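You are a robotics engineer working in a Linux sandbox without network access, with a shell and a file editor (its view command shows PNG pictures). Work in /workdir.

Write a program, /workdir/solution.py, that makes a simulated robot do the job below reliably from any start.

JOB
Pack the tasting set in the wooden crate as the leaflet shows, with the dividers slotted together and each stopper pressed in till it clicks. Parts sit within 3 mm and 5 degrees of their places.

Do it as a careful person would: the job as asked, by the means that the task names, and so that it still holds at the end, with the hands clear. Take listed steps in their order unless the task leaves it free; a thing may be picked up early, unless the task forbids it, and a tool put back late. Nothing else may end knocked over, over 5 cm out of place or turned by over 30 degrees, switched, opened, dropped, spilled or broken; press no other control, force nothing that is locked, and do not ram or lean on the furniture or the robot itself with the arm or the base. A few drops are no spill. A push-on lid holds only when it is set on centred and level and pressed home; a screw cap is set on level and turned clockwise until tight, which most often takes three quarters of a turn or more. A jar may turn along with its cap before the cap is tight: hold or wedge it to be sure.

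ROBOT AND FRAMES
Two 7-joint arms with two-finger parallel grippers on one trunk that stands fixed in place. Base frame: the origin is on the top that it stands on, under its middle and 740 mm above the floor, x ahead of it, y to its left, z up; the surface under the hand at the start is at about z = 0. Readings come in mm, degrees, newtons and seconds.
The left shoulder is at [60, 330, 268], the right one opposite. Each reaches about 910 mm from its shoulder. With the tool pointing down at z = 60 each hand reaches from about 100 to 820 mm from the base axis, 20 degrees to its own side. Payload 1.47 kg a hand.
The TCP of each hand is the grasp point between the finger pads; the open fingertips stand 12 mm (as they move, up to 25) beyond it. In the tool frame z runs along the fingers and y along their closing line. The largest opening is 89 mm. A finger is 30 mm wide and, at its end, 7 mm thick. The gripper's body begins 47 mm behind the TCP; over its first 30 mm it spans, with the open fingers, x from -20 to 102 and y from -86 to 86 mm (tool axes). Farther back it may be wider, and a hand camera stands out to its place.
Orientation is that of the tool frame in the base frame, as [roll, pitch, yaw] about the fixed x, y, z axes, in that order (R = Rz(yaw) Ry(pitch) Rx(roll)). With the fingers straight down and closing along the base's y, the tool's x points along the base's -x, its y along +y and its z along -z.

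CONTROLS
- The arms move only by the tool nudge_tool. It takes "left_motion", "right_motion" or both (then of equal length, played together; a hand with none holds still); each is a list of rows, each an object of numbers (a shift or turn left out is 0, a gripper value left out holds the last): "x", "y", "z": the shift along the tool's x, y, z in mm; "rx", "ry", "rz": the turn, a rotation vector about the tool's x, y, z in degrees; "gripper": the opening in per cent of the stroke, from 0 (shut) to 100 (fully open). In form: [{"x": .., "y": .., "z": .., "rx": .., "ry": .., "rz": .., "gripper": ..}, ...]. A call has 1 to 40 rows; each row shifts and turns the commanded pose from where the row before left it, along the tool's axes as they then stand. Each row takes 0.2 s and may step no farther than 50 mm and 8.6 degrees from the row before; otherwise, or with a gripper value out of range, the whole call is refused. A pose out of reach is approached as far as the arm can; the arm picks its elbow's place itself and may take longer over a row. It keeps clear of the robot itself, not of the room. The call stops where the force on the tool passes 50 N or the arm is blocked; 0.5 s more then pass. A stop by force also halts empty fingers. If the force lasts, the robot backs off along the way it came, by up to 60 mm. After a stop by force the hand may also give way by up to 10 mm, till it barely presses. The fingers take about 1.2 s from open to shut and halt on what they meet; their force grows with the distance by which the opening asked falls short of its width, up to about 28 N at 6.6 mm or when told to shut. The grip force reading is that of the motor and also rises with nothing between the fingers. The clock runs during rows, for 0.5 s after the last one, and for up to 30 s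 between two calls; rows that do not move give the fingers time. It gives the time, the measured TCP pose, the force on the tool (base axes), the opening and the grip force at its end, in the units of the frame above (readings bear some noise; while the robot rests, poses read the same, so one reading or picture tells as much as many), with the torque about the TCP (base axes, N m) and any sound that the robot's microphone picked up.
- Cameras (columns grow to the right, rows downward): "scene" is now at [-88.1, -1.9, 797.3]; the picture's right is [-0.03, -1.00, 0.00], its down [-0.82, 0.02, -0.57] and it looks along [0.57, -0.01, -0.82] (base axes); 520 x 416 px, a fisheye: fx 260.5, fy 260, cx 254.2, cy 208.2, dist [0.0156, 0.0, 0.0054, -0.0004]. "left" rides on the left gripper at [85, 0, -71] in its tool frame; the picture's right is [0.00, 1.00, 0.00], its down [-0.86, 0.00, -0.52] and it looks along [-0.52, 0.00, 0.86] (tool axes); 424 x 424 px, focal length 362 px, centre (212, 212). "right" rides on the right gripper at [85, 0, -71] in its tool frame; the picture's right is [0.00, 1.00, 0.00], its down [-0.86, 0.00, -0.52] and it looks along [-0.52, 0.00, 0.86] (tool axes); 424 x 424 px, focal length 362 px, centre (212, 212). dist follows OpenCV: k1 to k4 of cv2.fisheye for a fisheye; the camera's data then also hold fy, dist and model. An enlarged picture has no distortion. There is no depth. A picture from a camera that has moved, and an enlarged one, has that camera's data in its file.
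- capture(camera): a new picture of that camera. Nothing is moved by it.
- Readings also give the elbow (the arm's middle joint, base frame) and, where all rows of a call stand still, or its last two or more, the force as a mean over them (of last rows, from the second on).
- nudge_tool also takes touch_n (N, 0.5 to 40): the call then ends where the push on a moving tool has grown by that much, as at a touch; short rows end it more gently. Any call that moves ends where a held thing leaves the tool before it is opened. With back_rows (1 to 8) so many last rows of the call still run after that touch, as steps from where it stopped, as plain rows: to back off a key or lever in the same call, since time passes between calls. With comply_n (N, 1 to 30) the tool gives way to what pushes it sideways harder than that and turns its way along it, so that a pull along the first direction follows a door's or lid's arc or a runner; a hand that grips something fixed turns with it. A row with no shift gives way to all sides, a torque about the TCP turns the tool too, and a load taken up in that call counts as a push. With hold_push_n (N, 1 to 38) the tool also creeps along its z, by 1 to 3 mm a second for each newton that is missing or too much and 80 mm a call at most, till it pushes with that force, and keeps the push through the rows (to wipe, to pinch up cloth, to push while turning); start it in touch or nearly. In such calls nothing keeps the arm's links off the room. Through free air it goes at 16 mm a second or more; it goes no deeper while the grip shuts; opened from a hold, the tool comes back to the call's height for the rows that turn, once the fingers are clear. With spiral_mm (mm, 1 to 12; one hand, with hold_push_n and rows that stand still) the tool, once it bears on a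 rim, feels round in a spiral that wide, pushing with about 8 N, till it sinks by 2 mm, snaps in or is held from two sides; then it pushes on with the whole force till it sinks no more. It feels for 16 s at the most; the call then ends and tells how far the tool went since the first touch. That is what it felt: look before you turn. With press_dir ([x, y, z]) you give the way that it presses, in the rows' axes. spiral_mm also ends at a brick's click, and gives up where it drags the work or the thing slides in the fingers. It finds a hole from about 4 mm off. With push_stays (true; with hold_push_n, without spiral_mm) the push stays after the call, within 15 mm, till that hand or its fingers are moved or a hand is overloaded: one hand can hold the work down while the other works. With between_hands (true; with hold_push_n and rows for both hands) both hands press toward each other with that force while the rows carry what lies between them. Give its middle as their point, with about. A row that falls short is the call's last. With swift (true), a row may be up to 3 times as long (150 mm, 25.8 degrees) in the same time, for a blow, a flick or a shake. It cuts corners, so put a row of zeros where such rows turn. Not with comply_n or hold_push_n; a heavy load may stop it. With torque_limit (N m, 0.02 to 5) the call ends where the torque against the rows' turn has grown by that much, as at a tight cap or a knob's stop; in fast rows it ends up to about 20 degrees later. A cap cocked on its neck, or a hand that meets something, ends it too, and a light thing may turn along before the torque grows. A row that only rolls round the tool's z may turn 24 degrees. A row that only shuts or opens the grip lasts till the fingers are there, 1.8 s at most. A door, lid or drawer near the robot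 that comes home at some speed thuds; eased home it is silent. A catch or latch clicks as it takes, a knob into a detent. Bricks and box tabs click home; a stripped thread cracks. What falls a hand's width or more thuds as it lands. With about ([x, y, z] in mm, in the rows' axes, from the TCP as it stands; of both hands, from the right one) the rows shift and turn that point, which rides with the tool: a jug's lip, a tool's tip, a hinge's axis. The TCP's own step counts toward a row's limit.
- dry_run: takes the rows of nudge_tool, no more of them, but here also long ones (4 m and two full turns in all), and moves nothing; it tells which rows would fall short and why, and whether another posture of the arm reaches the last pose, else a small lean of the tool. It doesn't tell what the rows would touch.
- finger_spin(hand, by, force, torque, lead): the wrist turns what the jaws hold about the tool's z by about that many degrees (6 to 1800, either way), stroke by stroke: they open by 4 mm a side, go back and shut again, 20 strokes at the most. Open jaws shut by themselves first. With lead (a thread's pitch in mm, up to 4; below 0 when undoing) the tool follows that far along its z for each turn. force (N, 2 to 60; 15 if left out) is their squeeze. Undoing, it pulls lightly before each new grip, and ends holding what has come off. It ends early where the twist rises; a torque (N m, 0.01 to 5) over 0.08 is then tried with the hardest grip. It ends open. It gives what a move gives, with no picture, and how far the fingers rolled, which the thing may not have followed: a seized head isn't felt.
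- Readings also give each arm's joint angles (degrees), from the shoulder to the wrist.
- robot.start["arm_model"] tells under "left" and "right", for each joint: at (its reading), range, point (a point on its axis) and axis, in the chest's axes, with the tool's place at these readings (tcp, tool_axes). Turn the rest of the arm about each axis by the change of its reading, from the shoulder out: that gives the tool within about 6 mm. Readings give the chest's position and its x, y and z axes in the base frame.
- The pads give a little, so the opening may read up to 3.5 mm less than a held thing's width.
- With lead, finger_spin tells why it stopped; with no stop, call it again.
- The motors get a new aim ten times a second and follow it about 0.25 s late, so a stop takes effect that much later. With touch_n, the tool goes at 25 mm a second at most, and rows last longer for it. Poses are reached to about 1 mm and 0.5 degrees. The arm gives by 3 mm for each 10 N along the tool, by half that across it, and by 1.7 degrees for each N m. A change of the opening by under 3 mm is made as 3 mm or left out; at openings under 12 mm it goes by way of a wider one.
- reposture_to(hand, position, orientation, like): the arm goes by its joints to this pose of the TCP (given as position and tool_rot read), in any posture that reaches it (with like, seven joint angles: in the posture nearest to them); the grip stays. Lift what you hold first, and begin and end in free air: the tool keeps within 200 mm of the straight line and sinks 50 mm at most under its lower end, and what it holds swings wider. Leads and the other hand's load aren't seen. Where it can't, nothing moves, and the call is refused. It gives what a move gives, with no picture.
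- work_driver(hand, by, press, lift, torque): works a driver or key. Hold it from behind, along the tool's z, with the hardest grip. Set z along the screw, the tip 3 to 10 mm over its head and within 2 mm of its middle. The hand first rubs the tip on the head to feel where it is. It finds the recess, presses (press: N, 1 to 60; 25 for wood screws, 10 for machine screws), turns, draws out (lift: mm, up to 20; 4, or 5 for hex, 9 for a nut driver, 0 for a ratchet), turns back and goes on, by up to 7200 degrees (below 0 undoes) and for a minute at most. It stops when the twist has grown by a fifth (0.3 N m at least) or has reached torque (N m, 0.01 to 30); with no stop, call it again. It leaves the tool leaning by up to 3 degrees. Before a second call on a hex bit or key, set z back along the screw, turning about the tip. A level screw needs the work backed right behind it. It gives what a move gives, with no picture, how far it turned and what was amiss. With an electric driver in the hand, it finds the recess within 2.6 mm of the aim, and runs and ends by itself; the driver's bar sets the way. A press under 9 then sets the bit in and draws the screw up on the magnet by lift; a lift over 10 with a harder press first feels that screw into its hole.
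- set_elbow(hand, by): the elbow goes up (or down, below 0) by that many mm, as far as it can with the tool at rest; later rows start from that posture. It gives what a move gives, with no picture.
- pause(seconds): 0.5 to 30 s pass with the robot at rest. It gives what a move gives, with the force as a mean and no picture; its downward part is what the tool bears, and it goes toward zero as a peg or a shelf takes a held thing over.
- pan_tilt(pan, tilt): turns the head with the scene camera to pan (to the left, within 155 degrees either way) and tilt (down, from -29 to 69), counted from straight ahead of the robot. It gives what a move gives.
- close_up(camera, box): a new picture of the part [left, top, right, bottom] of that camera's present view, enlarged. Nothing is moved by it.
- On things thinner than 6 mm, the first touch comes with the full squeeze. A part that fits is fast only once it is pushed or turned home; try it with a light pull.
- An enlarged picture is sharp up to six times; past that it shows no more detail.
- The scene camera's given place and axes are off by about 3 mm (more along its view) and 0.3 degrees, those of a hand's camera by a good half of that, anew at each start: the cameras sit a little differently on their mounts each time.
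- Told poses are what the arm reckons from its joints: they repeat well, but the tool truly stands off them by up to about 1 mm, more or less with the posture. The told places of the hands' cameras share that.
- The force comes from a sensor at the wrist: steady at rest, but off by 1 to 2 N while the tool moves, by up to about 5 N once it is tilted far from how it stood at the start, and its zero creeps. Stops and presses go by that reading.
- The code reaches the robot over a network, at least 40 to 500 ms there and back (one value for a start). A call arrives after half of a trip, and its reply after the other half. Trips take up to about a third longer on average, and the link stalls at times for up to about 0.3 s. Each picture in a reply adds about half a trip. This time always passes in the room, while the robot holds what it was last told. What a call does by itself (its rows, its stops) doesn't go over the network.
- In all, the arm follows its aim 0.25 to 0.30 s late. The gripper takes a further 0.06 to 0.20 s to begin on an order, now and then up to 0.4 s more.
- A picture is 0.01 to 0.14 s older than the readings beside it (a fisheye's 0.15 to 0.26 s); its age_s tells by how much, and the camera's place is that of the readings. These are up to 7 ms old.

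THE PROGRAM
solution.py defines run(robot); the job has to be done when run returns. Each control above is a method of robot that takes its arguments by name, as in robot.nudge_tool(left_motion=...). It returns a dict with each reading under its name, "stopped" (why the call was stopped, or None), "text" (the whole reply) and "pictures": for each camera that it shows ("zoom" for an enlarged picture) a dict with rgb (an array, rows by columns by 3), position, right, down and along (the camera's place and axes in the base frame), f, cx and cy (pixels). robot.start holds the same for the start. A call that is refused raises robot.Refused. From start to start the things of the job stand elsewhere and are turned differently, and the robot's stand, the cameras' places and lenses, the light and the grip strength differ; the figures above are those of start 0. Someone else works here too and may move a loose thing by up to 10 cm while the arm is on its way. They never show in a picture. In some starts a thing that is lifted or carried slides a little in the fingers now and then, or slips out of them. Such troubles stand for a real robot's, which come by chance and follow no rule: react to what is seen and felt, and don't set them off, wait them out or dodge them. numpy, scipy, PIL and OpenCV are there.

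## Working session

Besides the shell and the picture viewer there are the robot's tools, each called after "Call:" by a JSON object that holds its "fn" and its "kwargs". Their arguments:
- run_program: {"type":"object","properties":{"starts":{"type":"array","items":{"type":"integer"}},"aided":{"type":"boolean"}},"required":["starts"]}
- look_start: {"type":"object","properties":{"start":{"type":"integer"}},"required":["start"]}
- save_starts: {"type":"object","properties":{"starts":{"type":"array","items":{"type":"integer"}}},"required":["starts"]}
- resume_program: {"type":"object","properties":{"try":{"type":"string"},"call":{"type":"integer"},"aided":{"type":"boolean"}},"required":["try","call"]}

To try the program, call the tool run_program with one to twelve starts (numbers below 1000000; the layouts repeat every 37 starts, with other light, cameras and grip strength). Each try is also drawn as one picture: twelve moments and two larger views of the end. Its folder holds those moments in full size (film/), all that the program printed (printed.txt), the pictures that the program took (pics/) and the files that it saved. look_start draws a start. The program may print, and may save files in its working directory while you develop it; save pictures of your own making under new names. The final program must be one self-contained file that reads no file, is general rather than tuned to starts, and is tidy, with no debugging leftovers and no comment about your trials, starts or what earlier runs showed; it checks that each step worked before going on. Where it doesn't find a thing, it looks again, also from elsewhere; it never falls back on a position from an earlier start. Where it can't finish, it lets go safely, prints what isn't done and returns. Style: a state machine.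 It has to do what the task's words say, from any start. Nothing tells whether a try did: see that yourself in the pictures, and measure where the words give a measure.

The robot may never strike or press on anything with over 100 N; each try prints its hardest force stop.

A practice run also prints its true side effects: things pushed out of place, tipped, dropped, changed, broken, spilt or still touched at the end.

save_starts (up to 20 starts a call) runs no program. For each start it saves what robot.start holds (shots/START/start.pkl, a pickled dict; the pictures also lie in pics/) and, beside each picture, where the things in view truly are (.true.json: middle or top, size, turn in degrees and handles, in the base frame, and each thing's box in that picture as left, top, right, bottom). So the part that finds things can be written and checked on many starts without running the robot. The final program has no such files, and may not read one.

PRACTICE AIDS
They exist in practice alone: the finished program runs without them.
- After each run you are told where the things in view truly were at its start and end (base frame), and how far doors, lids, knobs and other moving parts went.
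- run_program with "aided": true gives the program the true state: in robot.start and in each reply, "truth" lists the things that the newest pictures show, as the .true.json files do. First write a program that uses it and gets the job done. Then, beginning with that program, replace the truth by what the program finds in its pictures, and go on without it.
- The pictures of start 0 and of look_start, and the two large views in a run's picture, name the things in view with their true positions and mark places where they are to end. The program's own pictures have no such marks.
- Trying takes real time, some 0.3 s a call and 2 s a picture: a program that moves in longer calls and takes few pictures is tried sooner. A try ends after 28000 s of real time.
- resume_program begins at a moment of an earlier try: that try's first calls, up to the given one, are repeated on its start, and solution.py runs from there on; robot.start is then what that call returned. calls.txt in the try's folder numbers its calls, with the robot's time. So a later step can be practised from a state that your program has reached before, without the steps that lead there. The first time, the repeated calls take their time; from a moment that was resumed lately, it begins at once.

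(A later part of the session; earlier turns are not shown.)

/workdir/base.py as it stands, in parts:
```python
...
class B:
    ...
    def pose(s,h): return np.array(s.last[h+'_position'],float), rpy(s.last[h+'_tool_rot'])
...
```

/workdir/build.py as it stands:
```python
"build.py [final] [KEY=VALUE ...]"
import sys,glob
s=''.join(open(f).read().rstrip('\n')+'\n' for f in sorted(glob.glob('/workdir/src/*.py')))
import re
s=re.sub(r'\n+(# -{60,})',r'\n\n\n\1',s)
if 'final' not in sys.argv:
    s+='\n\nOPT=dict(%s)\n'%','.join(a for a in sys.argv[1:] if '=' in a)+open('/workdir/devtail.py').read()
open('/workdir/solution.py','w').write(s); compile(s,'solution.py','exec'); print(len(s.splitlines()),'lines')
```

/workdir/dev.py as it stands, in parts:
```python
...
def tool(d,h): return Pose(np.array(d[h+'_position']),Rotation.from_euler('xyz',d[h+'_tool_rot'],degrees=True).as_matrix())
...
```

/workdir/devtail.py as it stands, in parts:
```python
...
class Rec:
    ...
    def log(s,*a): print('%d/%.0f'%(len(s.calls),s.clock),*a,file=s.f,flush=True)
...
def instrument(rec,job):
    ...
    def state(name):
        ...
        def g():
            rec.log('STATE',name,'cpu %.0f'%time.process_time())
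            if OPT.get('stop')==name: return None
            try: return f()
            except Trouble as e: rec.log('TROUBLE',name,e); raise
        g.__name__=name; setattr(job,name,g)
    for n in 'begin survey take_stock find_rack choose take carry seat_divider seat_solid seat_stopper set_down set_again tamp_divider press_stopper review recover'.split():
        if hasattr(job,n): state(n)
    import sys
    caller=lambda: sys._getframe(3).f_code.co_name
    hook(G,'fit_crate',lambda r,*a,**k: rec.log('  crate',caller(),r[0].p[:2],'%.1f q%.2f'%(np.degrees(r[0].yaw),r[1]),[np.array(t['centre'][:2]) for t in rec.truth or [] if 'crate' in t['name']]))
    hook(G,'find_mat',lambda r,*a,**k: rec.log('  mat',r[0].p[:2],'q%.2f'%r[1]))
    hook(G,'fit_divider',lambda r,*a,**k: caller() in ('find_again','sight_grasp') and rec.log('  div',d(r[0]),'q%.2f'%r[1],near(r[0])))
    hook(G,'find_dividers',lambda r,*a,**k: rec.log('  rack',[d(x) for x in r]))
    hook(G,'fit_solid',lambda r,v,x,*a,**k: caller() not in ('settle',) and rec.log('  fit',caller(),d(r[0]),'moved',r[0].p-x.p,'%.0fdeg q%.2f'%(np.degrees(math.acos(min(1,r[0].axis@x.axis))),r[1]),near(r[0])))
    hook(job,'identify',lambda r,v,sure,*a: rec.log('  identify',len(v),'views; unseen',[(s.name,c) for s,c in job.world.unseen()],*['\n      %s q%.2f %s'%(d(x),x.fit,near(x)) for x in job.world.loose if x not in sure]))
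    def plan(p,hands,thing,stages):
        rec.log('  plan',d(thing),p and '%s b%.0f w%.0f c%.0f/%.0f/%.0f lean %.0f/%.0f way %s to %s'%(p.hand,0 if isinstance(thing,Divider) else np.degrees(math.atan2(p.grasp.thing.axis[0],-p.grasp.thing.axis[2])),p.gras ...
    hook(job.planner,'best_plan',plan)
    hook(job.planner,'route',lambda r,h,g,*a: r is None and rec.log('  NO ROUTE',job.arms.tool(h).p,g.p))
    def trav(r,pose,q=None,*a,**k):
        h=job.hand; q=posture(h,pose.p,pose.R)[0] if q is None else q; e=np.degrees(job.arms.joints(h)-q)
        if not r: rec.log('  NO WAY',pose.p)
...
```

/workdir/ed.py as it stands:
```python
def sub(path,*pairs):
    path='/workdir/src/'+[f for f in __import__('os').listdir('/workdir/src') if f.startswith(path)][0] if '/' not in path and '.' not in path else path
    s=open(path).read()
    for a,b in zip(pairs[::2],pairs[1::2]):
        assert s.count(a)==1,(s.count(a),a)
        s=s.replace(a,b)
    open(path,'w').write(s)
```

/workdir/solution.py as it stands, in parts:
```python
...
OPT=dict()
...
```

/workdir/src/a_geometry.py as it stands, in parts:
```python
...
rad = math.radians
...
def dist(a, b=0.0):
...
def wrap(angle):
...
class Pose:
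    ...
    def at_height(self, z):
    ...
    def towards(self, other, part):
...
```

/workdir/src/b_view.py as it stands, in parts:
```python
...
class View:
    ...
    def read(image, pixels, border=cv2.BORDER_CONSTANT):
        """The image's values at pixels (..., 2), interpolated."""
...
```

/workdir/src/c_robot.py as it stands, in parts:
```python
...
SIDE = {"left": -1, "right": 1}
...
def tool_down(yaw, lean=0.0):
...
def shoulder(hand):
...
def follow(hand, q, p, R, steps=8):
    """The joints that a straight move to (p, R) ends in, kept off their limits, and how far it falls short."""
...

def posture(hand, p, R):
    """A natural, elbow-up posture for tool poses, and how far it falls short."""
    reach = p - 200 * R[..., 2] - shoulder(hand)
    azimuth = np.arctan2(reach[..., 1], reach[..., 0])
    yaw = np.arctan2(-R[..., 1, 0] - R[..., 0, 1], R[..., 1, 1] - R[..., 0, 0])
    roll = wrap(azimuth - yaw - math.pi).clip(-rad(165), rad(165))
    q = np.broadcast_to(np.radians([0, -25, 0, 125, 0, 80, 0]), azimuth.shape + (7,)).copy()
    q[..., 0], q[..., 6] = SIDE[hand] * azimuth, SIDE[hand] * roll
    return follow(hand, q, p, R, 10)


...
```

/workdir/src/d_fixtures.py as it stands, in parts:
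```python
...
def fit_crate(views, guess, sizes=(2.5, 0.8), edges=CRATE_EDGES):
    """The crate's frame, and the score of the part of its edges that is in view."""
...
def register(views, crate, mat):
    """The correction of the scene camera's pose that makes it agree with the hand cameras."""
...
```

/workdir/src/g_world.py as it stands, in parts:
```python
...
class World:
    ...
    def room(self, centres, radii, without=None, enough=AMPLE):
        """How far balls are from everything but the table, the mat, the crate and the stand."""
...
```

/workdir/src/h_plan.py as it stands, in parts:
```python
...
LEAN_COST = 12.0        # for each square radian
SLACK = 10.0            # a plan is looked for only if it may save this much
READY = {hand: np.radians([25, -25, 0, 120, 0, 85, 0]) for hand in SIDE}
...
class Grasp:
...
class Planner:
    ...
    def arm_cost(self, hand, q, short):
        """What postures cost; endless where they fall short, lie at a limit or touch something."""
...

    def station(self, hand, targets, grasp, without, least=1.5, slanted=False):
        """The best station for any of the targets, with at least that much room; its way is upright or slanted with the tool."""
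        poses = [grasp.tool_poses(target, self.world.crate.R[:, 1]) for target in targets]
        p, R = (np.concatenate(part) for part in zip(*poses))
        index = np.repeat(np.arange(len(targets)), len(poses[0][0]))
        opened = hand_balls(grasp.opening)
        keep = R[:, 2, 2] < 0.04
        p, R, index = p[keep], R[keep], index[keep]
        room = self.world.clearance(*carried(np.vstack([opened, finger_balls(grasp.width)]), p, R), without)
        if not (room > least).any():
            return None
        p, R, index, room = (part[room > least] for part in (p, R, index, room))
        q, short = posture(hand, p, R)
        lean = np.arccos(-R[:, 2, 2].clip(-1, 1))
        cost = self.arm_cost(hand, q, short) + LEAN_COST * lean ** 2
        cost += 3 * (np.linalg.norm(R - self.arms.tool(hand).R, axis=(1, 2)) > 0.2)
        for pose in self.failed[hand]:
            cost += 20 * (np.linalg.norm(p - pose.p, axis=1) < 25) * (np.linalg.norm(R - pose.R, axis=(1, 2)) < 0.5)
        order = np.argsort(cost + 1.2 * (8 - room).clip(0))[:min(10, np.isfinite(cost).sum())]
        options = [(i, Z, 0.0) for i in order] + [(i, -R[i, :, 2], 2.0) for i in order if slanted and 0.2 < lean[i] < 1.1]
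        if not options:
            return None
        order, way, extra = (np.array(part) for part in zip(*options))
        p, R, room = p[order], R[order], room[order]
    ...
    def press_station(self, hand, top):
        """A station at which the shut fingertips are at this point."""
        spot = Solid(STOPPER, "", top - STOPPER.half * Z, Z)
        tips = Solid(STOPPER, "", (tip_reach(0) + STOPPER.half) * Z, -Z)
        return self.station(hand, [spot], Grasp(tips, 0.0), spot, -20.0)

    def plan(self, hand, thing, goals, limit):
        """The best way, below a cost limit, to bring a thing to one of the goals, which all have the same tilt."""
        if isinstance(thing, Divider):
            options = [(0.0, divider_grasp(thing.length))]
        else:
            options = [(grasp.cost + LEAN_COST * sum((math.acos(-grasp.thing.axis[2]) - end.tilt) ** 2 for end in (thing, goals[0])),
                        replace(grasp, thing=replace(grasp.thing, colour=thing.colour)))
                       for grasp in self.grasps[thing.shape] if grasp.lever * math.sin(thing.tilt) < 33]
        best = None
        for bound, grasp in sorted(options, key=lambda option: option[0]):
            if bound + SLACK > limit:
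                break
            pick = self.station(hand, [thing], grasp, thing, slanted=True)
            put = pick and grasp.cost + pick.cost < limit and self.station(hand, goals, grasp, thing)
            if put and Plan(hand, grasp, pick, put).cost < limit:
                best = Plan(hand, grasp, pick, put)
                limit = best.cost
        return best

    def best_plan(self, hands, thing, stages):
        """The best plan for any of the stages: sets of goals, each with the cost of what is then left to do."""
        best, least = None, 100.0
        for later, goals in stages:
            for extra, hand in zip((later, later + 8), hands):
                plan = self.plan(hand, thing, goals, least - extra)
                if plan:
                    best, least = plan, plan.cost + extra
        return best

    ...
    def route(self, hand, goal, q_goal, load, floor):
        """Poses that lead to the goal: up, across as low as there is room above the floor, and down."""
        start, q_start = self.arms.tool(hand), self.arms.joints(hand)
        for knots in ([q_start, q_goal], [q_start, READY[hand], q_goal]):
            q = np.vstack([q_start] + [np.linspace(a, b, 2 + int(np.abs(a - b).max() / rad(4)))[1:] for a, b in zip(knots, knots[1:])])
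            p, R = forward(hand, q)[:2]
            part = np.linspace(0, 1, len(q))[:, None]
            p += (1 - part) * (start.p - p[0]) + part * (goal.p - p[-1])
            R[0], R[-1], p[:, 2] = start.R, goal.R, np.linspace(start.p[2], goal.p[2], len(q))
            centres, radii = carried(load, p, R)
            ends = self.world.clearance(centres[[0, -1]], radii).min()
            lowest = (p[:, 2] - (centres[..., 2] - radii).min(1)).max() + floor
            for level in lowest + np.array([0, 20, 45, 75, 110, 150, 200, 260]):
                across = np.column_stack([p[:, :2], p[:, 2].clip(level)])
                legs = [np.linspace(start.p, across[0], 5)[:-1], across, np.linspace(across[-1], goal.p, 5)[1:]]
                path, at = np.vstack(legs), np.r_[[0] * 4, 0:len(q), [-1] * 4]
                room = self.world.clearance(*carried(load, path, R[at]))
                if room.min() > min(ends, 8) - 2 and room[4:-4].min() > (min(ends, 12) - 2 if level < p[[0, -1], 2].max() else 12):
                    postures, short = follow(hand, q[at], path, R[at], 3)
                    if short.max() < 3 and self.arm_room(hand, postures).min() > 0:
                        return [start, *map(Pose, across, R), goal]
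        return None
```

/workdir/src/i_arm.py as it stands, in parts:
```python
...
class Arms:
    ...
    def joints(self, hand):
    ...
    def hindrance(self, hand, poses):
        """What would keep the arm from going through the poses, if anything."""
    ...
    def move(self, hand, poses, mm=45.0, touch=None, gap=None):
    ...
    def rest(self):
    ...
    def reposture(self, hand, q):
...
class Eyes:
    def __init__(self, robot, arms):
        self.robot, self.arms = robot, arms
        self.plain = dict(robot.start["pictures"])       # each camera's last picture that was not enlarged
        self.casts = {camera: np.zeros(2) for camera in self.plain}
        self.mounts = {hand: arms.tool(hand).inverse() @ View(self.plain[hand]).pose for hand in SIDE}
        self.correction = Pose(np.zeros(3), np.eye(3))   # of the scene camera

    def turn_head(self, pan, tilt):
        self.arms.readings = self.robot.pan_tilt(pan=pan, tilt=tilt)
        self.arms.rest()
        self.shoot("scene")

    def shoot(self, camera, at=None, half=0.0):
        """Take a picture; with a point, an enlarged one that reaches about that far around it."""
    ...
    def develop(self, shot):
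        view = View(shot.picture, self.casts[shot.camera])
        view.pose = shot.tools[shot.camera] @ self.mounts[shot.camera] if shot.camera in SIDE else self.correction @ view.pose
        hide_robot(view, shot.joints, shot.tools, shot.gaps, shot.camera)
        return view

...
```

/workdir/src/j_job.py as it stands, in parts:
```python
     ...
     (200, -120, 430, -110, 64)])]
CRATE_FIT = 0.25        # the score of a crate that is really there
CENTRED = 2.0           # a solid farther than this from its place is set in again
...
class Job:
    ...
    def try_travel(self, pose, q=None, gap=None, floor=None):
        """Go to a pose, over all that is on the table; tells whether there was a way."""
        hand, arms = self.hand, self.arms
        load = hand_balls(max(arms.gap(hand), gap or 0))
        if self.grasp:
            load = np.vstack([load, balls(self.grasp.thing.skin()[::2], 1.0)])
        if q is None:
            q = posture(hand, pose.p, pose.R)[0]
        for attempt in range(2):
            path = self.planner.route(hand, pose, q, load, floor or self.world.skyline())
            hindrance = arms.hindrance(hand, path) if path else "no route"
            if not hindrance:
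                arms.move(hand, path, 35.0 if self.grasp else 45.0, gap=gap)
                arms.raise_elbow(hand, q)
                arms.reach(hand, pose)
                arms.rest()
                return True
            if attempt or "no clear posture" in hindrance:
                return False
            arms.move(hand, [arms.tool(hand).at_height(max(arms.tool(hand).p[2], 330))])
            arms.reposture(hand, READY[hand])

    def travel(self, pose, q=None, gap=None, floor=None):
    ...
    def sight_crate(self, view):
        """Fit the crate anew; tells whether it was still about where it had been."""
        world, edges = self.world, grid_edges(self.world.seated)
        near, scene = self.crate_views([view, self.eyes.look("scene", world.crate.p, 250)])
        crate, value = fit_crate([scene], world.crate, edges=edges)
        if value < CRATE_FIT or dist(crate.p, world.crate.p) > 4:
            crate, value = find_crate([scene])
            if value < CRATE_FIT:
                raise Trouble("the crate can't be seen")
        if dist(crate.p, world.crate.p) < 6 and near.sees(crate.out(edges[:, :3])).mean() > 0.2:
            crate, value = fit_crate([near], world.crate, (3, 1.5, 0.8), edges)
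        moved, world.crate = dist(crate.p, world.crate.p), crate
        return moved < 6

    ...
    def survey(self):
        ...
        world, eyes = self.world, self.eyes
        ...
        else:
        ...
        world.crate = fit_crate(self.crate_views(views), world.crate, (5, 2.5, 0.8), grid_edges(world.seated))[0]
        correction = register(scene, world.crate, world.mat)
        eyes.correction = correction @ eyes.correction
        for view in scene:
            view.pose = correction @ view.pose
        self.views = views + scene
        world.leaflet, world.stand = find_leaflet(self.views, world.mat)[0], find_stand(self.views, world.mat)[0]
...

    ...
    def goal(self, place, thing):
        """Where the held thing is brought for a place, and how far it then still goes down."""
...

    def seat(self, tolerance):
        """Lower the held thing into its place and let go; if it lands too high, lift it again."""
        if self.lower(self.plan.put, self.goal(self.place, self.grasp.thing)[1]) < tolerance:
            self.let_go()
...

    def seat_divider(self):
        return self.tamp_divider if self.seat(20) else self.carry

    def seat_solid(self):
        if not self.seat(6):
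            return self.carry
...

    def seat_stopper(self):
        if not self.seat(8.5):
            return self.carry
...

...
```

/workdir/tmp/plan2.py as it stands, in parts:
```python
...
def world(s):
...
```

```bash
cd /workdir; python3 - <<'E'
from ed import sub
sub('c','''def posture(hand, p, R):
    """A natural, elbow-up posture for tool poses, and how far it falls short."""''','''def posture(hand, p, R, flipped=False):
    """An elbow-up posture for tool poses, and how far it falls short. With the wrist flipped, it reaches nearer in."""''',
'''    roll = wrap(azimuth - yaw - math.pi).clip(-rad(165), rad(165))
    q = np.broadcast_to(np.radians([0, -25, 0, 125, 0, 80, 0]), azimuth.shape + (7,)).copy()
    q[..., 0], q[..., 6] = SIDE[hand] * azimuth, SIDE[hand] * roll
''','''    seed = np.radians([35, -15, -35, 135, 160, -55, 10] if flipped else [0, -25, 0, 125, 0, 80, 180])
    q = np.broadcast_to(seed, azimuth.shape + (7,)).copy()
    q[..., 0] += SIDE[hand] * azimuth
    q[..., 6] = wrap(q[..., 6] + SIDE[hand] * (azimuth - yaw)).clip(-rad(165), rad(165))
''')
sub('h','''        q, short = posture(hand, p, R)
        lean = np.arccos(-R[:, 2, 2].clip(-1, 1))
        cost = self.arm_cost(hand, q, short) + LEAN_COST * lean ** 2
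''','''        q, cost = self.postures(hand, p, R)
        lean = np.arccos(-R[:, 2, 2].clip(-1, 1))
        cost += LEAN_COST * lean ** 2
''','''    def station(self, hand,''','''    def postures(self, hand, p, R):
        """The best posture for each tool pose, and its cost."""
        q, short = posture(hand, p, R)
        cost = self.arm_cost(hand, q, short)
        cramped = np.flatnonzero((cost > FLIP_COST) & (np.linalg.norm((p - shoulder(hand))[:, :2], axis=1) < 300))
        if len(cramped):
            other, short = posture(hand, p[cramped], R[cramped], flipped=True)
            other_cost = self.arm_cost(hand, other, short) + FLIP_COST
            better = other_cost < cost[cramped]
            q[cramped[better]], cost[cramped[better]] = other[better], other_cost[better]
        return q, cost

    def station(self, hand,''','''SLACK = 10.0 ''','''FLIP_COST = 14.0        # for a posture with the wrist flipped
SLACK = 10.0 ''','''        for knots in ([q_start, q_goal], [q_start, READY[hand], q_goal]):
''','''        if abs(q_start[4] - q_goal[4]) > rad(125):      # the wrist would have to flip
            return None
        for knots in ([q_start, q_goal], [q_start, READY[hand], q_goal]):
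''')
sub('j','''            arms.move(hand, [arms.tool(hand).at_height(max(arms.tool(hand).p[2], 330))])
            arms.reposture(hand, READY[hand])
''','''            here, there = (end.at_height(max(end.p[2], SWING_HEIGHT)) for end in (arms.tool(hand), pose))
            if not arms.hindrance(hand, [here]):
                arms.move(hand, [here])
                arms.reposture(hand, follow(hand, q, there.p, there.R)[0])
''','''CRATE_FIT = 0.25 ''','''SWING_HEIGHT = 340.0    # the arm changes its posture no lower than this
CRATE_FIT = 0.25 ''',
'''        correction = register(scene, world.crate, world.mat)
        eyes.correction = correction @ eyes.correction
        for view in scene:
            view.pose = correction @ view.pose
''','''        if eyes.correction is None:
            eyes.correction = register(scene, world.crate, world.mat)
            for view in scene:
                view.pose = eyes.correction @ view.pose
''','''            crate, value = fit_crate([near], world.crate, (3, 1.5, 0.8), edges)
''','''            trust = 0.25 if self.grasp and isinstance(self.grasp.thing, Divider) else 1.0      # it hides much
            crate = crate.towards(fit_crate([near], crate, (3, 1.5, 0.8), edges)[0], trust)
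''','''    def seat(self, tolerance):''','''    def seat(self, tolerance, touch):''','''self.goal(self.place, self.grasp.thing)[1]) < tolerance''','''self.goal(self.place, self.grasp.thing)[1], touch) < tolerance''',
'self.seat(20)','self.seat(20, 8.0)','self.seat(6)','self.seat(6, 3.0)','self.seat(8.5)','self.seat(8.5, 4.0)')
sub('i','''        self.correction = Pose(np.zeros(3), np.eye(3))   # of the scene camera

    def turn_head(self, pan, tilt):
        self.arms.readings = self.robot.pan_tilt(pan=pan, tilt=tilt)
        self.arms.rest()
        self.shoot("scene")
''','''        self.head = None
        self.correction = None                           # of the scene camera's pose, as the head now stands

    def turn_head(self, pan, tilt):
        if self.head != (pan, tilt):
            self.head, self.correction = (pan, tilt), None
            self.arms.readings = self.robot.pan_tilt(pan=pan, tilt=tilt)
            self.arms.rest()
            self.shoot("scene")
''','''        view.pose = shot.tools[shot.camera] @ self.mounts[shot.camera] if shot.camera in SIDE else self.correction @ view.pose
''','''        if shot.camera in SIDE:
            view.pose = shot.tools[shot.camera] @ self.mounts[shot.camera]
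        elif self.correction:
            view.pose = self.correction @ view.pose
''')
sub('/workdir/devtail.py',"caller() not in ('settle',)","caller() not in ('settle',) and sys._getframe(3).f_code.co_name!='take_stock'",
"            try: return f()\n","            if name=='recover' and job.troubles>OPT.get('most',4): return None\n            try: return f()\n")
E
cat > tmp/t.py <<'E'
exec(open('dev.py').read())
for h in SIDE:
  for d in (150,175,230,290):
    for yaw in (90,-90,0,180):
        p=shoulder(h)*[1,1,0]+[d,0,58.]; q,s=posture(h,p,tool_down(rad(yaw)),True); print(h,d,yaw,np.degrees(q).round(),'%.1f'%s,end=' | ')
    print()
E
python3 tmp/t.py | cut -c1-270; python3 build.py
```

```text
left 150 90 [ 47. -16. -37. 164. 161. -31. 117.] 0.0 | left 150 -90 [ 47. -16. -37. 164. 161. -31. -63.] 0.0 | left 150 0 [ 47. -16. -37. 164. 161. -31.  27.] 0.0 | left 150 180 [  49.  -17.  -38.  164.  160.  -31. -151.] 0.0 | 
left 175 90 [ 53. -11. -46. 159. 164. -30. 112.] 0.1 | left 175 -90 [ 53. -11. -46. 159. 164. -30. -68.] 0.1 | left 175 0 [ 53. -11. -46. 159. 164. -30.  22.] 0.1 | left 175 180 [  57.  -12.  -49.  159.  162.  -31. -155.] 0.0 | 
left 230 90 [ 42.   3. -43. 146. 173. -32.  85.] 70.5 | left 230 -90 [ 42.   3. -43. 146. 173. -32. -95.] 70.5 | left 230 0 [ 42.   3. -43. 146. 173. -32.  -5.] 70.5 | left 230 180 [  52.    2.  -52.  147.  173.  -31. -173.] 55.5 | 
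left 290 90 [ 10.  12. -11. 134. 173. -35.  86.] 80.7 | left 290 -90 [ 10.  12. -11. 134. 173. -35. -94.] 80.7 | left 290 0 [ 10.  12. -11. 134. 173. -35.  -4.] 80.7 | left 290 180 [  -6.   11.    7.  134.  173.  -34. -173.] 35.3 | 
right 150 90 [ 47. -16. -37. 164. 161. -31. -63.] 0.0 | right 150 -90 [ 47. -16. -37. 164. 161. -31. 117.] 0.0 | right 150 0 [ 47. -16. -37. 164. 161. -31.  27.] 0.0 | right 150 180 [  49.  -17.  -38.  164.  160.  -31. -151.] 0.0 | 
right 175 90 [ 53. -11. -46. 159. 164. -30. -68.] 0.1 | right 175 -90 [ 53. -11. -46. 159. 164. -30. 112.] 0.1 | right 175 0 [ 53. -11. -46. 159. 164. -30.  22.] 0.1 | right 175 180 [  57.  -12.  -49.  159.  162.  -31. -155.] 0.0 | 
right 230 90 [ 42.   3. -43. 146. 173. -32. -95.] 70.5 | right 230 -90 [ 42.   3. -43. 146. 173. -32.  85.] 70.5 | right 230 0 [ 42.   3. -43. 146. 173. -32.  -5.] 70.5 | right 230 180 [  52.    2.  -52.  147.  173.  -31. -173.] 55.5 | 
right 290 90 [ 10.  12. -11. 134. 173. -35. -94.] 80.7 | right 290 -90 [ 10.  12. -11. 134. 173. -35.  86.] 80.7 | right 290 0 [ 10.  12. -11. 134. 173. -35.  -4.] 80.7 | right 290 180 [  -6.   11.    7.  134.  173.  -34. -173.] 35.3 | 
2204 lines
```

```bash
cd /workdir; cat > tmp/t.py <<'E'
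exec(open('dev.py').read())
h='left'
for seed in ([80,-25,-80,140,150,-45,90],[80,-35,-70,140,140,-35,90],[-80,-25,80,140,150,-45,90]):
  print(seed)
  for d in (120,150,175,200,230,260,290):
    for z in (58,):
        p=shoulder(h)*[1,1,0]+[d,0,z]; q,s=follow(h,np.radians(seed),p,tool_down(rad(90)),10); q2,s2=follow(h,q,p*[1,1,0]+340*Z,tool_down(rad(90)));print(' ',d,np.degrees(q).round(),'%.1f'%s,np.degrees(q2).round(),'%.1f'%s2)
E
python3 tmp/t.py | cut -c1-270
```

```text
[80, -25, -80, 140, 150, -45, 90]
  120 [ 47. -25. -33. 170. 156. -33. 128.] 0.0 [ 52. -47. -18. 134. 167. -91. 129.] 0.1
  150 [ 55. -19. -43. 164. 156. -32. 124.] 0.0 [ 55. -42. -24. 131. 164. -89. 127.] 0.0
  175 [ 63. -14. -53. 159. 158. -31. 120.] 0.0 [ 58. -39. -28. 127. 163. -88. 126.] 0.0
  200 [ 79. -12. -70. 154. 159. -32. 117.] 0.0 [ 61. -35. -34. 124. 161. -87. 124.] 0.0
  230 [103. -12. -95. 148. 158. -33. 117.] 0.0 [ 66. -30. -40. 119. 161. -85. 121.] 0.0
  260 [ 118.  -16. -108.  143.  152.  -35.  122.] 0.0 [ 72. -26. -49. 113. 161. -85. 118.] 0.0
  290 [ 126.  -21. -115.  137.  148.  -38.  126.] 0.0 [ 81. -22. -60. 108. 161. -84. 114.] 0.0
[80, -35, -70, 140, 140, -35, 90]
  120 [ 48. -25. -33. 170. 155. -33. 128.] 0.0 [ 52. -47. -19. 134. 167. -91. 129.] 0.1
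  150 [ 56. -19. -43. 164. 155. -32. 126.] 0.0 [ 55. -42. -24. 131. 164. -89. 127.] 0.0
  175 [ 64. -15. -54. 159. 157. -32. 121.] 0.0 [ 58. -39. -29. 127. 163. -88. 126.] 0.0
  200 [ 79. -12. -70. 154. 159. -32. 117.] 0.0 [ 61. -35. -34. 124. 161. -87. 124.] 0.0
  230 [103. -12. -95. 148. 157. -33. 117.] 0.0 [ 66. -30. -40. 119. 161. -85. 121.] 0.0
  260 [ 117.  -17. -107.  143.  151.  -36.  123.] 0.0 [ 72. -26. -49. 113. 161. -85. 118.] 0.0
  290 [ 125.  -22. -114.  137.  147.  -39.  127.] 0.0 [ 82. -22. -61. 108. 161. -84. 115.] 0.0
[-80, -25, 80, 140, 150, -45, 90]
  120 [  2. -18.  -1. 168. 173. -30.  91.] 51.5 [ 31. -43. -12. 133. 172. -89. 113.] 0.1
  150 [ -8. -12.   7. 162. 173. -30.  86.] 69.4 [ 26. -36. -12. 130. 173. -86. 107.] 2.4
  175 [-21.  -7.  19. 157. 173. -30.  84.] 77.7 [ 17. -30. -10. 126. 173. -84. 100.] 20.5
  200 [-40.  -3.  38. 152. 173. -30.  85.] 69.4 [  4. -24.  -2. 122. 173. -83.  92.] 47.7
  230 [-76.  11.  83. 148. 160. -32. 114.] 0.2 [-113.   31.  139.  119.  160.  -86.  122.] 0.0
  260 [-153.   -8.  150.  140.  173.  -34.   82.] 97.6 [-136.   17.  146.  112.  171.  -82.  103.] 0.1
  290 [-164.  -12.  162.  133.  173.  -35.   83.] 90.6 [-147.    8.  151.  106.  173.  -81.   95.] 21.6
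```

```bash
cd /workdir; python3 - <<'E'
from ed import sub
sub('c','[35, -15, -35, 135, 160, -55, 10]','[80, -25, -80, 140, 150, -45, 15]','''def tip_reach(gap):''','''def is_flipped(q):
    return abs(q[4]) > rad(125)


def tip_reach(gap):''')
sub('h','''        if abs(q_start[4] - q_goal[4]) > rad(125):      # the wrist would have to flip
''','''        if is_flipped(q_start) != is_flipped(q_goal):
''')
sub('j','''            here, there = (end.at_height(max(end.p[2], SWING_HEIGHT)) for end in (arms.tool(hand), pose))
            if not arms.hindrance(hand, [here]):
                arms.move(hand, [here])
                arms.reposture(hand, follow(hand, q, there.p, there.R)[0])
''','''            high = arms.tool(hand).at_height(max(arms.tool(hand).p[2], SWING_HEIGHT))
            if not arms.hindrance(hand, [high]):
                arms.move(hand, [high])
                arms.reposture(hand, posture(hand, high.p, high.R)[0])
''','''        for attempt in range(2):
            path =''','''        if is_flipped(q) and not is_flipped(arms.joints(hand)):
            high = pose.at_height(SWING_HEIGHT)
            q_high = posture(hand, high.p, high.R)[0]
            if is_flipped(q_high) or not self.try_travel(high, q_high, gap):
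                return False
            arms.reposture(hand, follow(hand, q, high.p, high.R)[0])
        for attempt in range(2):
            path =''','SWING_HEIGHT = 340.0','SWING_HEIGHT = 290.0')
E
python3 build.py; cat > lg.sh <<'E'
#!/bin/bash
# lg.sh run [from] : short log
for f in /workdir/runs/$1*/log.txt; do echo "== $f"; grep -v "^      .*\(glass\|bottle\)" $f | grep -v "STATE \(choose\|take \|carry\|seat_\)" | sed 's/ ax \[0.0, 0.0, 1.0\]//g; s/ way \[0. 0. 1.\]//; s/ cpu .*//; s/  */ /g' | cut -c1-${W:-190} | tail -n +${2:-1} | head -${3:-400}; done
E
chmod +x lg.sh
```

```text
2214 lines
```

Call:
{"fn": "run_program", "kwargs": {"starts": [0], "aided": true}}

```text
start 0: the program ran to its end; ended at 1175 s after 763 calls; force stops 0; side effects: none; picture: runs/019_start0/film.png
truly, at the start (base frame, mm): wooden crate middle [315.0, 130.0, 35.0], turned -90.0 degrees; long divider middle [355.0, 398.0, 32.0], turned -90.0 degrees; long divider middle [395.0, 398.0, 32.0], turned -90.0 degrees; short divider middle [235.0, 390.0, 32.0], turned -90.0 degrees; short divider middle [275.0, 390.0, 32.0], turned -90.0 degrees; short divider middle [315.0, 390.0, 32.0], turned -90.0 degrees; blue bottle middle [309.0, -264.0, 57.0], turned 121.0 degrees; blue shot glass middle [180.0, -100.0, 39.0], turned -58.0 degrees; blue shot glass middle [272.0, -108.0, 39.0], turned -18.0 degrees; blue shot glass middle [363.0, -172.0, 39.0], turned -92.0 degrees; green bottle middle [383.0, -264.0, 57.0], turned -152.0 degrees; green shot glass middle [77.0, -59.0, 30.0], turned 83.0 degrees; green shot glass middle [314.0, -35.0, 39.0], turned 107.0 degrees; green shot glass middle [394.0, -106.0, 39.0], turned 90.0 degrees; orange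 bottle middle [232.0, -249.0, 57.0], turned -92.0 degrees; orange shot glass middle [394.0, -42.0, 39.0], turned 90.0 degrees
truly, at the end (base frame, mm): wooden crate middle [315.0, 131.0, 35.0], turned -90.0 degrees; long divider middle [343.0, 131.0, 38.0], turned -90.0 degrees; long divider middle [287.0, 130.0, 38.0], turned -90.0 degrees; short divider middle [235.0, 390.0, 32.0], turned -90.0 degrees; short divider middle [272.0, 392.0, 41.0], turned -90.0 degrees; short divider middle [315.0, 131.0, 38.0], turned -180.0 degrees; blue bottle middle [309.0, -264.0, 57.0], turned 121.0 degrees; blue shot glass middle [180.0, -100.0, 39.0], turned -58.0 degrees; blue shot glass middle [272.0, -108.0, 39.0], turned -18.0 degrees; blue shot glass middle [363.0, -172.0, 39.0], turned -92.0 degrees; green bottle middle [383.0, -264.0, 57.0], turned -151.0 degrees; green shot glass middle [77.0, -59.0, 30.0], turned 83.0 degrees; green shot glass middle [314.0, -35.0, 39.0], turned 107.0 degrees; green shot glass middle [394.0, -106.0, 39.0], turned 90.0 degrees; orange bottle middle [232.0, -249.0, 57.0], turned -92.0 degrees; orange shot glass middle [394.0, -42.0, 39.0], turned 90.0 degrees
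Trouble in state carry: it found no way there; nothing moved
Trouble in state carry: it found no way there; nothing moved
Trouble in state tamp_divider: the short divider isn't in its seat
Trouble in state tamp_divider: the short divider isn't in its seat
Trouble in state tamp_divider: the short divider isn't in its seat
Not done: short divider not seated, short divider not seated, orange bottle not packed, green bottle not packed, blue bottle not packed, orange glass not packed, orange glass not packed, orange glass not packed, green glass not packed, green glass not packed, green glass not packed, blue glass not packed, blue glass not packed, blue glass not packed, stopper of the orange bottle not clicked in, stopper of the green bottle not clicked in, stopper of the blue bottle not clicked in
calls 763 clock 1175.2 cpu 49
```

```bash
cd /workdir; ./lg.sh 019 17 130
```

```text
== /workdir/runs/019_start0/log.txt
 stopper [97.4 1.9 12. ] q0.54 
112/175 STATE find_rack
121/199 REPOSTURE right
137/233 rack ['short divider [314.3 388.6 9. ] yaw -89.9', 'short divider [274.5 388.5 9. ] yaw -90.1', 'short divider [234.7 388.7 9. ] yaw -90.2', 'long divider [354.2 397. 9. ] yaw -90.0'
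137/233 plan long divider [354.2 397. 9. ] yaw -90.0 left b0 w3 c0/11/4 lean 0/0 to long divider [342.9 130. 43. ] yaw -90.2
146/244 div long divider [354.3 397. 9. ] yaw -90.0 q0.44 err [-0.7 -1. -0.5] tilt 0
154/255 gap 2.7
163/266 drift left [-37. -4. 36. -1. 17. 2. -14.] [ 35. -19. 0. 148. 0. 51. 125.]
166/266 crate sight_crate [314.3 129.8] -90.0 q0.63 [array([315., 130.])]
166/266 crate sight_crate [314.1 132. ] -89.9 q0.57 [array([315., 130.])]
176/283 lower -0.3 xy [-0.1 0. ] F [-1.0, 0.2, 1.2]
182/290 STATE tamp_divider
183/292 gap 0.0
193/306 lower -0.2 xy [ 0.5 -0.3] F [-0.6, 0.1, 1.1]
198/311 plan long divider [394.2 397.2 9. ] yaw -90.1 left b0 w3 c0/7/1 lean 0/0 to long divider [285.8 130.4 43. ] yaw -90.0
204/316 div long divider [394.1 397.2 9. ] yaw -89.9 q0.38 err [-0.9 -0.8 -0.5] tilt 0
209/324 gap 2.7
225/340 crate sight_crate [314.3 130.7] -89.8 q0.62 [array([315., 131.])]
225/340 crate sight_crate [313.9 132.2] -90.1 q0.53 [array([315., 131.])]
234/356 lower 0.0 xy [ 0.3 -0.4] F [-0.3, -0.1, 1.1]
240/363 STATE tamp_divider
241/365 gap 0.0
251/379 lower -0.2 xy [0.2 0.3] F [-0.3, -0.2, 1.5]
253/381 plan short divider [314.3 388.6 9. ] yaw -89.9 left b0 w3 c0/12/4 lean 0/0 to short divider [314.2 131.1 43. ] yaw 0.1
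262/389 div short divider [314. 389. 9.] yaw -89.9 q0.47 err [-1. -1. -0.5] tilt 0
270/401 gap 2.7
285/415 crate sight_crate [314.4 131.2] -89.9 q0.67 [array([315., 131.])]
285/415 crate sight_crate [314.5 131.6] -90.1 q0.45 [array([315., 131.])]
292/428 lower -0.6 xy [ 0.2 -0.3] F [-0.3, 0.1, 1.0]
295/433 STATE tamp_divider
296/434 gap 0.0
304/446 lower -0.5 xy [-0.3 -1.1] F [-2.9, 0.3, 8.2]
309/451 plan short divider [274.5 388.5 9. ] yaw -90.1 left b0 w3 c0/26/0 lean 0/0 to short divider [314.4 74.3 43. ] yaw 0.0
316/464 REPOSTURE left
325/470 div short divider [274.4 389. 9. ] yaw -90.0 q0.42 err [-0.6 -1. -0.5] tilt 0
333/482 gap 2.7
339/488 NO ROUTE [273.8 389.1 127.4] [314.4 74.3 161.2]
342/490 REFUSED reposture_to it found no way there; nothing moved
342/490 STATE recover
349/498 STATE set_down
359/510 lower 0.1 xy [0.7 0.6] F [-0.3, -0.2, 0.2]
362/515 STATE survey
362/515 NO ROUTE [274.7 389. 127.3] [-130. 750. 330.]
365/523 REPOSTURE left
372/535 REPOSTURE left
374/535 crate find_crate [314. 131.] -90.0 q0.70 [array([315., 131.])]
374/535 mat [304.7 130. ] q0.27
409/586 drift right [-30. -5. 19. -0. 16. 1. -18.] [ 49. -44. 2. 136. -6. 82. 51.]
416/594 drift right [ 26. -3. -16. -0. -16. 1. 16.] [-21. -49. -1. 141. 4. 76. -22.]
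417/594 crate survey [314.3 131.3] -90.1 q0.63 [array([315., 131.])]
417/594 STATE take_stock
417/594 identify 8 views; unseen []
417/594 STATE find_rack
425/611 REPOSTURE right
438/642 rack ['short divider [274.5 389. 9. ] yaw -89.6', 'short divider [234.4 389.1 9. ] yaw -90.1']
438/642 plan short divider [274.5 389. 9. ] yaw -89.6 left b0 w3 c0/26/4 lean 0/0 to short divider [314.2 74.3 43. ] yaw -0.1
444/661 drift left [ 17. -1. -11. -0. -9. 1. 11.] [ -15. -53. -0. 147. 0. 85. -105.]
445/668 REPOSTURE left
454/675 div short divider [275. 390. 9.] yaw -89.3 q0.43 err [-0. 0. -0.5] tilt 0
461/685 gap 2.7
465/689 NO ROUTE [275.4 390.1 127.4] [314.2 74.3 161.2]
468/691 REFUSED reposture_to it found no way there; nothing moved
468/691 STATE recover
475/699 STATE set_down
481/707 lower 13.6 xy [0.4 0.1] F [-0.4, 0.0, 0.3]
484/711 STATE survey
484/711 NO ROUTE [274.7 390.2 127.2] [-130. 750. 330.]
487/719 REPOSTURE left
496/734 crate find_crate [314. 131.] -90.0 q0.70 [array([315., 131.])]
496/734 mat [304.7 130.1] q0.26
538/793 crate survey [314.1 131.1] -90.0 q0.64 [array([315., 131.])]
538/793 STATE take_stock
538/793 identify 8 views; unseen []
538/793 STATE find_rack
544/807 drift right [ 73. -11. -62. -1. -16. 3. 14.] [ -78. -8. 0. 105. 0. 82. -108.]
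545/809 REPOSTURE right
561/843 rack ['short divider [234.5 388.7 9. ] yaw -90.2']
561/843 STATE tamp_divider
567/853 drift left [-50. -7. 48. -1. 21. 3. -17.] [ 45. -15. 0. 146. 0. 49. 135.]
568/856 gap 0.0
576/867 lower -4.7 xy [-0.1 0.1] F [-0.4, 0.2, 0.6]
578/870 TROUBLE tamp_divider the short divider isn't in its seat
578/870 STATE recover
579/871 STATE survey
585/884 REPOSTURE left
587/884 crate find_crate [313.9 131. ] -90.0 q0.70 [array([315., 131.])]
587/884 mat [304.7 130. ] q0.26
625/937 crate survey [314.5 131. ] -90.1 q0.62 [array([315., 131.])]
625/937 STATE take_stock
625/937 identify 8 views; unseen []
625/937 STATE find_rack
633/953 REPOSTURE right
650/989 rack ['short divider [234.5 388.7 9. ] yaw -90.2']
650/989 STATE tamp_divider
656/999 drift left [-46. -6. 45. -1. 19. 3. -15.] [ 45. -15. 0. 146. 0. 49. 135.]
657/1001 gap 0.0
663/1010 lower -3.4 xy [-0.7 0.1] F [-0.5, 0.2, 0.2]
668/1016 TROUBLE tamp_divider the short divider isn't in its seat
668/1016 STATE recover
669/1017 STATE survey
676/1031 REPOSTURE left
678/1031 crate find_crate [314. 131.] -90.0 q0.70 [array([315., 131.])]
678/1031 mat [304.7 130. ] q0.26
682/1044 drift right [-19. -2. 11. 0. 10. 0. -12.] [-48. -49. 1. 137. -4. 87. 43.]
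708/1076 drift right [-30. -4. 18. 0. 16. 0. -18.] [ 49. -44. 2. 136. -6. 82. 51.]
715/1084 drift right [ 26. -3. -16. -0. -16. 1. 16.] [-21. -49. -1. 141. 4. 76. -22.]
716/1084 crate survey [314.4 130.9] -90.1 q0.62 [array([315., 131.])]
716/1084 STATE take_stock
716/1084 identify 8 views; unseen []
716/1084 STATE find_rack
724/1102 REPOSTURE right
740/1135 rack ['short divider [234.6 388.8 9. ] yaw -90.1']
740/1135 STATE tamp_divider
746/1146 drift left [-49. -7. 47. -1. 20. 3. -16.] [ 45. -15. -0. 146. -0. 49. 135.]
747/1148 gap 0.0
753/1157 lower -4.6 xy [ 0. -0.5] F [-0.3, 0.2, 0.5]
756/1161 TROUBLE tamp_divider the short divider isn't in its seat
756/1161 STATE recover
763/1175 REPOSTURE left
```

```bash
cd /workdir; python3 - <<'E'
from ed import sub
s=open('src/h_plan.py').read()
a=s.index('    def postures(self'); b=s.index('    def station(self')
open('src/h_plan.py','w').write(s[:a]+s[b:])
sub('h','''        q, cost = self.postures(hand, p, R)
        lean = np.arccos(-R[:, 2, 2].clip(-1, 1))
        cost += LEAN_COST * lean ** 2
''','''        q, short = posture(hand, p, R, is_flipped(self.arms.joints(hand)) if flipped is None else flipped)
        lean = np.arccos(-R[:, 2, 2].clip(-1, 1))
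        cost = self.arm_cost(hand, q, short) + LEAN_COST * lean ** 2
''','''least=1.5, slanted=False):
        """The best station for any of the targets, with at least that much room; its way is upright or slanted with the tool."""''',
'''least=1.5, slanted=False, flipped=None):
        """The best station for any of the targets, with at least that much room.

        Its way is upright, or may be slanted with the tool. Unless told otherwise, the wrist stays as it is.
        """''','''        return self.station(hand, [spot], Grasp(tips, 0.0), spot, -20.0)
''','''        grasp = Grasp(tips, 0.0)
        return self.station(hand, [spot], grasp, spot, -20.0) or self.station(hand, [spot], grasp, spot, -20.0, flipped=False)
''','''    def plan(self, hand, thing, goals, limit):''','''    def plan(self, hand, flipped, thing, goals, limit):''',
'pick = self.station(hand, [thing], grasp, thing, slanted=True)','pick = self.station(hand, [thing], grasp, thing, slanted=True, flipped=flipped)',
'self.station(hand, goals, grasp, thing)','self.station(hand, goals, grasp, thing, flipped=flipped)',
'''        best, least = None, 100.0
        for later, goals in stages:
            for extra, hand in zip((later, later + 8), hands):
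                plan = self.plan(hand, thing, goals, least - extra)
                if plan:
                    best, least = plan, plan.cost + extra
''','''        ways = [(8.0 * i, hand, False) for i, hand in enumerate(hands)]
        ways += [(extra + FLIP_COST, hand, True) for extra, hand, _ in ways if dist(thing.p[:2], shoulder(hand)[:2]) < 300]
        best, least = None, 100.0
        for later, goals in stages:
            for extra, hand, flipped in ways:
                plan = self.plan(hand, flipped, thing, goals, least - later - extra)
                if plan:
                    best, least = plan, plan.cost + later + extra
''','''        for knots in ([q_start, q_goal], [q_start, READY[hand], q_goal]):''','''        for knots in ([q_start, q_goal], [q_start, READY[hand], q_goal])[:1 if is_flipped(q_goal) else 2]:''')
sub('j','''            if attempt or "no clear posture" in hindrance:''','''            if attempt or is_flipped(q) or "no clear posture" in hindrance:''')
E
python3 build.py most=2
```

```text
2208 lines
```

Call:
{"fn": "run_program", "kwargs": {"starts": [0], "aided": true}}

```text
start 0: the program ran to its end; ended at 966 s after 703 calls; force stops 0; side effects: none; picture: runs/020_start0/film.png
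truly, at the start (base frame, mm): wooden crate middle [315.0, 130.0, 35.0], turned -90.0 degrees; long divider middle [355.0, 398.0, 32.0], turned -90.0 degrees; long divider middle [395.0, 398.0, 32.0], turned -90.0 degrees; short divider middle [235.0, 390.0, 32.0], turned -90.0 degrees; short divider middle [275.0, 390.0, 32.0], turned -90.0 degrees; short divider middle [315.0, 390.0, 32.0], turned -90.0 degrees; blue bottle middle [309.0, -264.0, 57.0], turned 121.0 degrees; blue shot glass middle [180.0, -100.0, 39.0], turned -58.0 degrees; blue shot glass middle [272.0, -108.0, 39.0], turned -18.0 degrees; blue shot glass middle [363.0, -172.0, 39.0], turned -92.0 degrees; green bottle middle [383.0, -264.0, 57.0], turned -152.0 degrees; green shot glass middle [77.0, -59.0, 30.0], turned 83.0 degrees; green shot glass middle [314.0, -35.0, 39.0], turned 107.0 degrees; green shot glass middle [394.0, -106.0, 39.0], turned 90.0 degrees; orange bottle middle [232.0, -249.0, 57.0], turned -92.0 degrees; orange shot glass middle [394.0, -42.0, 39.0], turned 90.0 degrees
truly, at the end (base frame, mm): wooden crate middle [316.0, 130.0, 35.0], turned -90.0 degrees; long divider middle [345.0, 130.0, 38.0], turned -90.0 degrees; long divider middle [288.0, 130.0, 38.0], turned -90.0 degrees; short divider middle [235.0, 390.0, 32.0], turned -90.0 degrees; short divider middle [275.0, 390.0, 32.0], turned -90.0 degrees; short divider middle [315.0, 393.0, 32.0], turned -90.0 degrees; blue bottle middle [309.0, -264.0, 57.0], turned 121.0 degrees; blue shot glass middle [180.0, -100.0, 39.0], turned -58.0 degrees; blue shot glass middle [272.0, -108.0, 39.0], turned -18.0 degrees; blue shot glass middle [363.0, -172.0, 39.0], turned -92.0 degrees; green bottle middle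 [383.0, -264.0, 57.0], turned -152.0 degrees; green shot glass middle [77.0, -59.0, 30.0], turned 83.0 degrees; green shot glass middle [314.0, -35.0, 39.0], turned 107.0 degrees; green shot glass middle [394.0, -106.0, 39.0], turned 90.0 degrees; orange bottle middle [232.0, -249.0, 57.0], turned -92.0 degrees; orange shot glass middle [394.0, -42.0, 39.0], turned 90.0 degrees
Trouble in state seat_divider: the short divider doesn't go in
Trouble in state seat_divider: the short divider doesn't go in
Trouble in state seat_divider: the short divider doesn't go in
Not done: short divider not seated, short divider not seated, short divider not seated, orange bottle not packed, green bottle not packed, blue bottle not packed, orange glass not packed, orange glass not packed, orange glass not packed, green glass not packed, green glass not packed, green glass not packed, blue glass not packed, blue glass not packed, blue glass not packed, stopper of the orange bottle not clicked in, stopper of the green bottle not clicked in, stopper of the blue bottle not clicked in
calls 703 clock 965.9 cpu 34
```

```bash
cd /workdir; ./lg.sh 020 45 130
```

```text
== /workdir/runs/020_start0/log.txt
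291/420 crate sight_crate [315. 130.] -90.1 q0.67 [array([315., 130.])]
291/420 crate sight_crate [315.5 130.5] -90.1 q0.47 [array([315., 130.])]
297/428 lower 40.8 xy [-0.3 0.2] F [-0.3, -0.3, 0.6]
308/437 crate sight_crate [314.9 129.9] -90.0 q0.67 [array([315., 130.])]
308/437 crate sight_crate [315.4 130.5] -90.1 q0.48 [array([315., 130.])]
311/442 lower 39.6 xy [-0.4 -0.7] F [-0.5, -0.2, 0.5]
325/454 crate sight_crate [315.3 130. ] -90.1 q0.67 [array([315., 130.])]
325/454 crate sight_crate [315.7 130.6] -90.0 q0.46 [array([315., 130.])]
331/462 lower 38.6 xy [-0.5 -0.9] F [-0.2, -0.2, 0.5]
334/466 TROUBLE seat_divider the short divider doesn't go in
334/466 STATE recover
341/477 STATE set_down
348/487 lower 1.8 xy [ 0.6 -0. ] F [-0.7, -0.2, 1.1]
352/492 STATE survey
359/504 REPOSTURE left
361/504 crate find_crate [314.7 129.9] -90.1 q0.69 [array([315., 130.])]
361/504 mat [305.3 130. ] q0.26
403/563 drift right [ 20. -2. -12. -0. -12. 0. 12.] [-21. -49. -1. 141. 4. 76. -22.]
404/563 crate survey [315. 130.1] -90.1 q0.61 [array([315., 130.])]
404/563 STATE take_stock
404/563 identify 8 views; unseen []
404/563 STATE find_rack
412/579 REPOSTURE right
430/615 rack ['short divider [315.2 390. 9. ] yaw -90.3', 'short divider [274.8 388.5 9. ] yaw -90.0', 'short divider [235.1 388.8 9. ] yaw -90.1']
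430/615 plan short divider [315.2 390. 9. ] yaw -90.3 left b0 w3 c0/15/4 lean 0/0 to short divider [315. 130.1 43. ] yaw -0.1
439/625 div short divider [314.9 390. 9. ] yaw -90.2 q0.45 err [-0.1 -1. -0.5] tilt 0
447/636 gap 2.7
462/651 crate sight_crate [315.3 130.1] -90.0 q0.67 [array([315., 130.])]
462/651 crate sight_crate [315.8 130.7] -90.1 q0.46 [array([315., 130.])]
468/659 lower 41.2 xy [-0.6 0.5] F [-0.1, -0.1, 0.2]
482/671 crate sight_crate [315.6 129.9] -90.1 q0.67 [array([316., 130.])]
482/671 crate sight_crate [316.3 130.7] -90.1 q0.46 [array([316., 130.])]
488/680 lower 41.1 xy [-0.2 -0.4] F [-2.0, 0.2, 0.8]
502/692 crate sight_crate [315.8 129.8] -90.1 q0.67 [array([316., 130.])]
502/692 crate sight_crate [316.8 130.7] -90.1 q0.46 [array([316., 130.])]
506/698 lower 40.8 xy [-0.8 0.3] F [-0.3, 0.2, 0.2]
509/702 TROUBLE seat_divider the short divider doesn't go in
509/702 STATE recover
516/711 STATE set_down
524/722 lower 0.6 xy [0.5 1.1] F [-0.3, -0.2, 0.7]
530/730 STATE survey
536/740 REPOSTURE left
538/740 crate find_crate [315.5 129.9] -90.1 q0.69 [array([316., 130.])]
538/740 mat [305.2 129.9] q0.26
543/754 drift right [-19. -1. 11. -0. 9. 0. -11.] [-48. -49. 1. 137. -4. 87. 43.]
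569/787 drift right [-30. -4. 18. -0. 16. 1. -18.] [ 49. -44. 2. 136. -6. 82. 51.]
576/794 drift right [ 26. -3. -16. -1. -16. 1. 17.] [-21. -49. -1. 141. 4. 76. -22.]
577/794 crate survey [315.6 130.1] -90.2 q0.60 [array([316., 130.])]
577/794 STATE take_stock
577/794 identify 8 views; unseen []
577/794 STATE find_rack
585/811 REPOSTURE right
603/847 rack ['short divider [315. 391.2 9. ] yaw -90.2', 'short divider [274.5 388.5 9. ] yaw -90.0', 'short divider [234.8 388.9 9. ] yaw -90.1']
603/847 plan short divider [315. 391.2 9. ] yaw -90.2 left b0 w3 c0/15/4 lean 0/0 to short divider [315.6 130.1 43. ] yaw -0.2
612/857 div short divider [314.8 391.1 9. ] yaw -90.2 q0.45 err [-1.2 -1.9 -0.5] tilt 0
619/868 gap 2.7
634/882 crate sight_crate [315.9 129.8] -90.1 q0.67 [array([316., 130.])]
634/882 crate sight_crate [316.3 130.1] -90.2 q0.46 [array([316., 130.])]
640/891 lower 42.7 xy [ 0.5 -0.9] F [-0.3, 0.4, 0.1]
654/903 crate sight_crate [315.8 129.8] -90.1 q0.67 [array([316., 130.])]
654/903 crate sight_crate [316.5 130.7] -90.1 q0.47 [array([316., 130.])]
660/912 lower 40.9 xy [-0.2 0.4] F [-0.6, 0.3, 0.2]
674/923 crate sight_crate [315.9 129.8] -90.1 q0.67 [array([316., 130.])]
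674/923 crate sight_crate [316.6 130.6] -90.1 q0.45 [array([316., 130.])]
677/929 lower 38.9 xy [-1.1 0.4] F [0.0, 0.4, -0.1]
682/934 TROUBLE seat_divider the short divider doesn't go in
682/934 STATE recover
690/947 lower 5.3 xy [-0.2 0.4] F [-0.4, 0.1, 0.3]
703/966 REPOSTURE left
```

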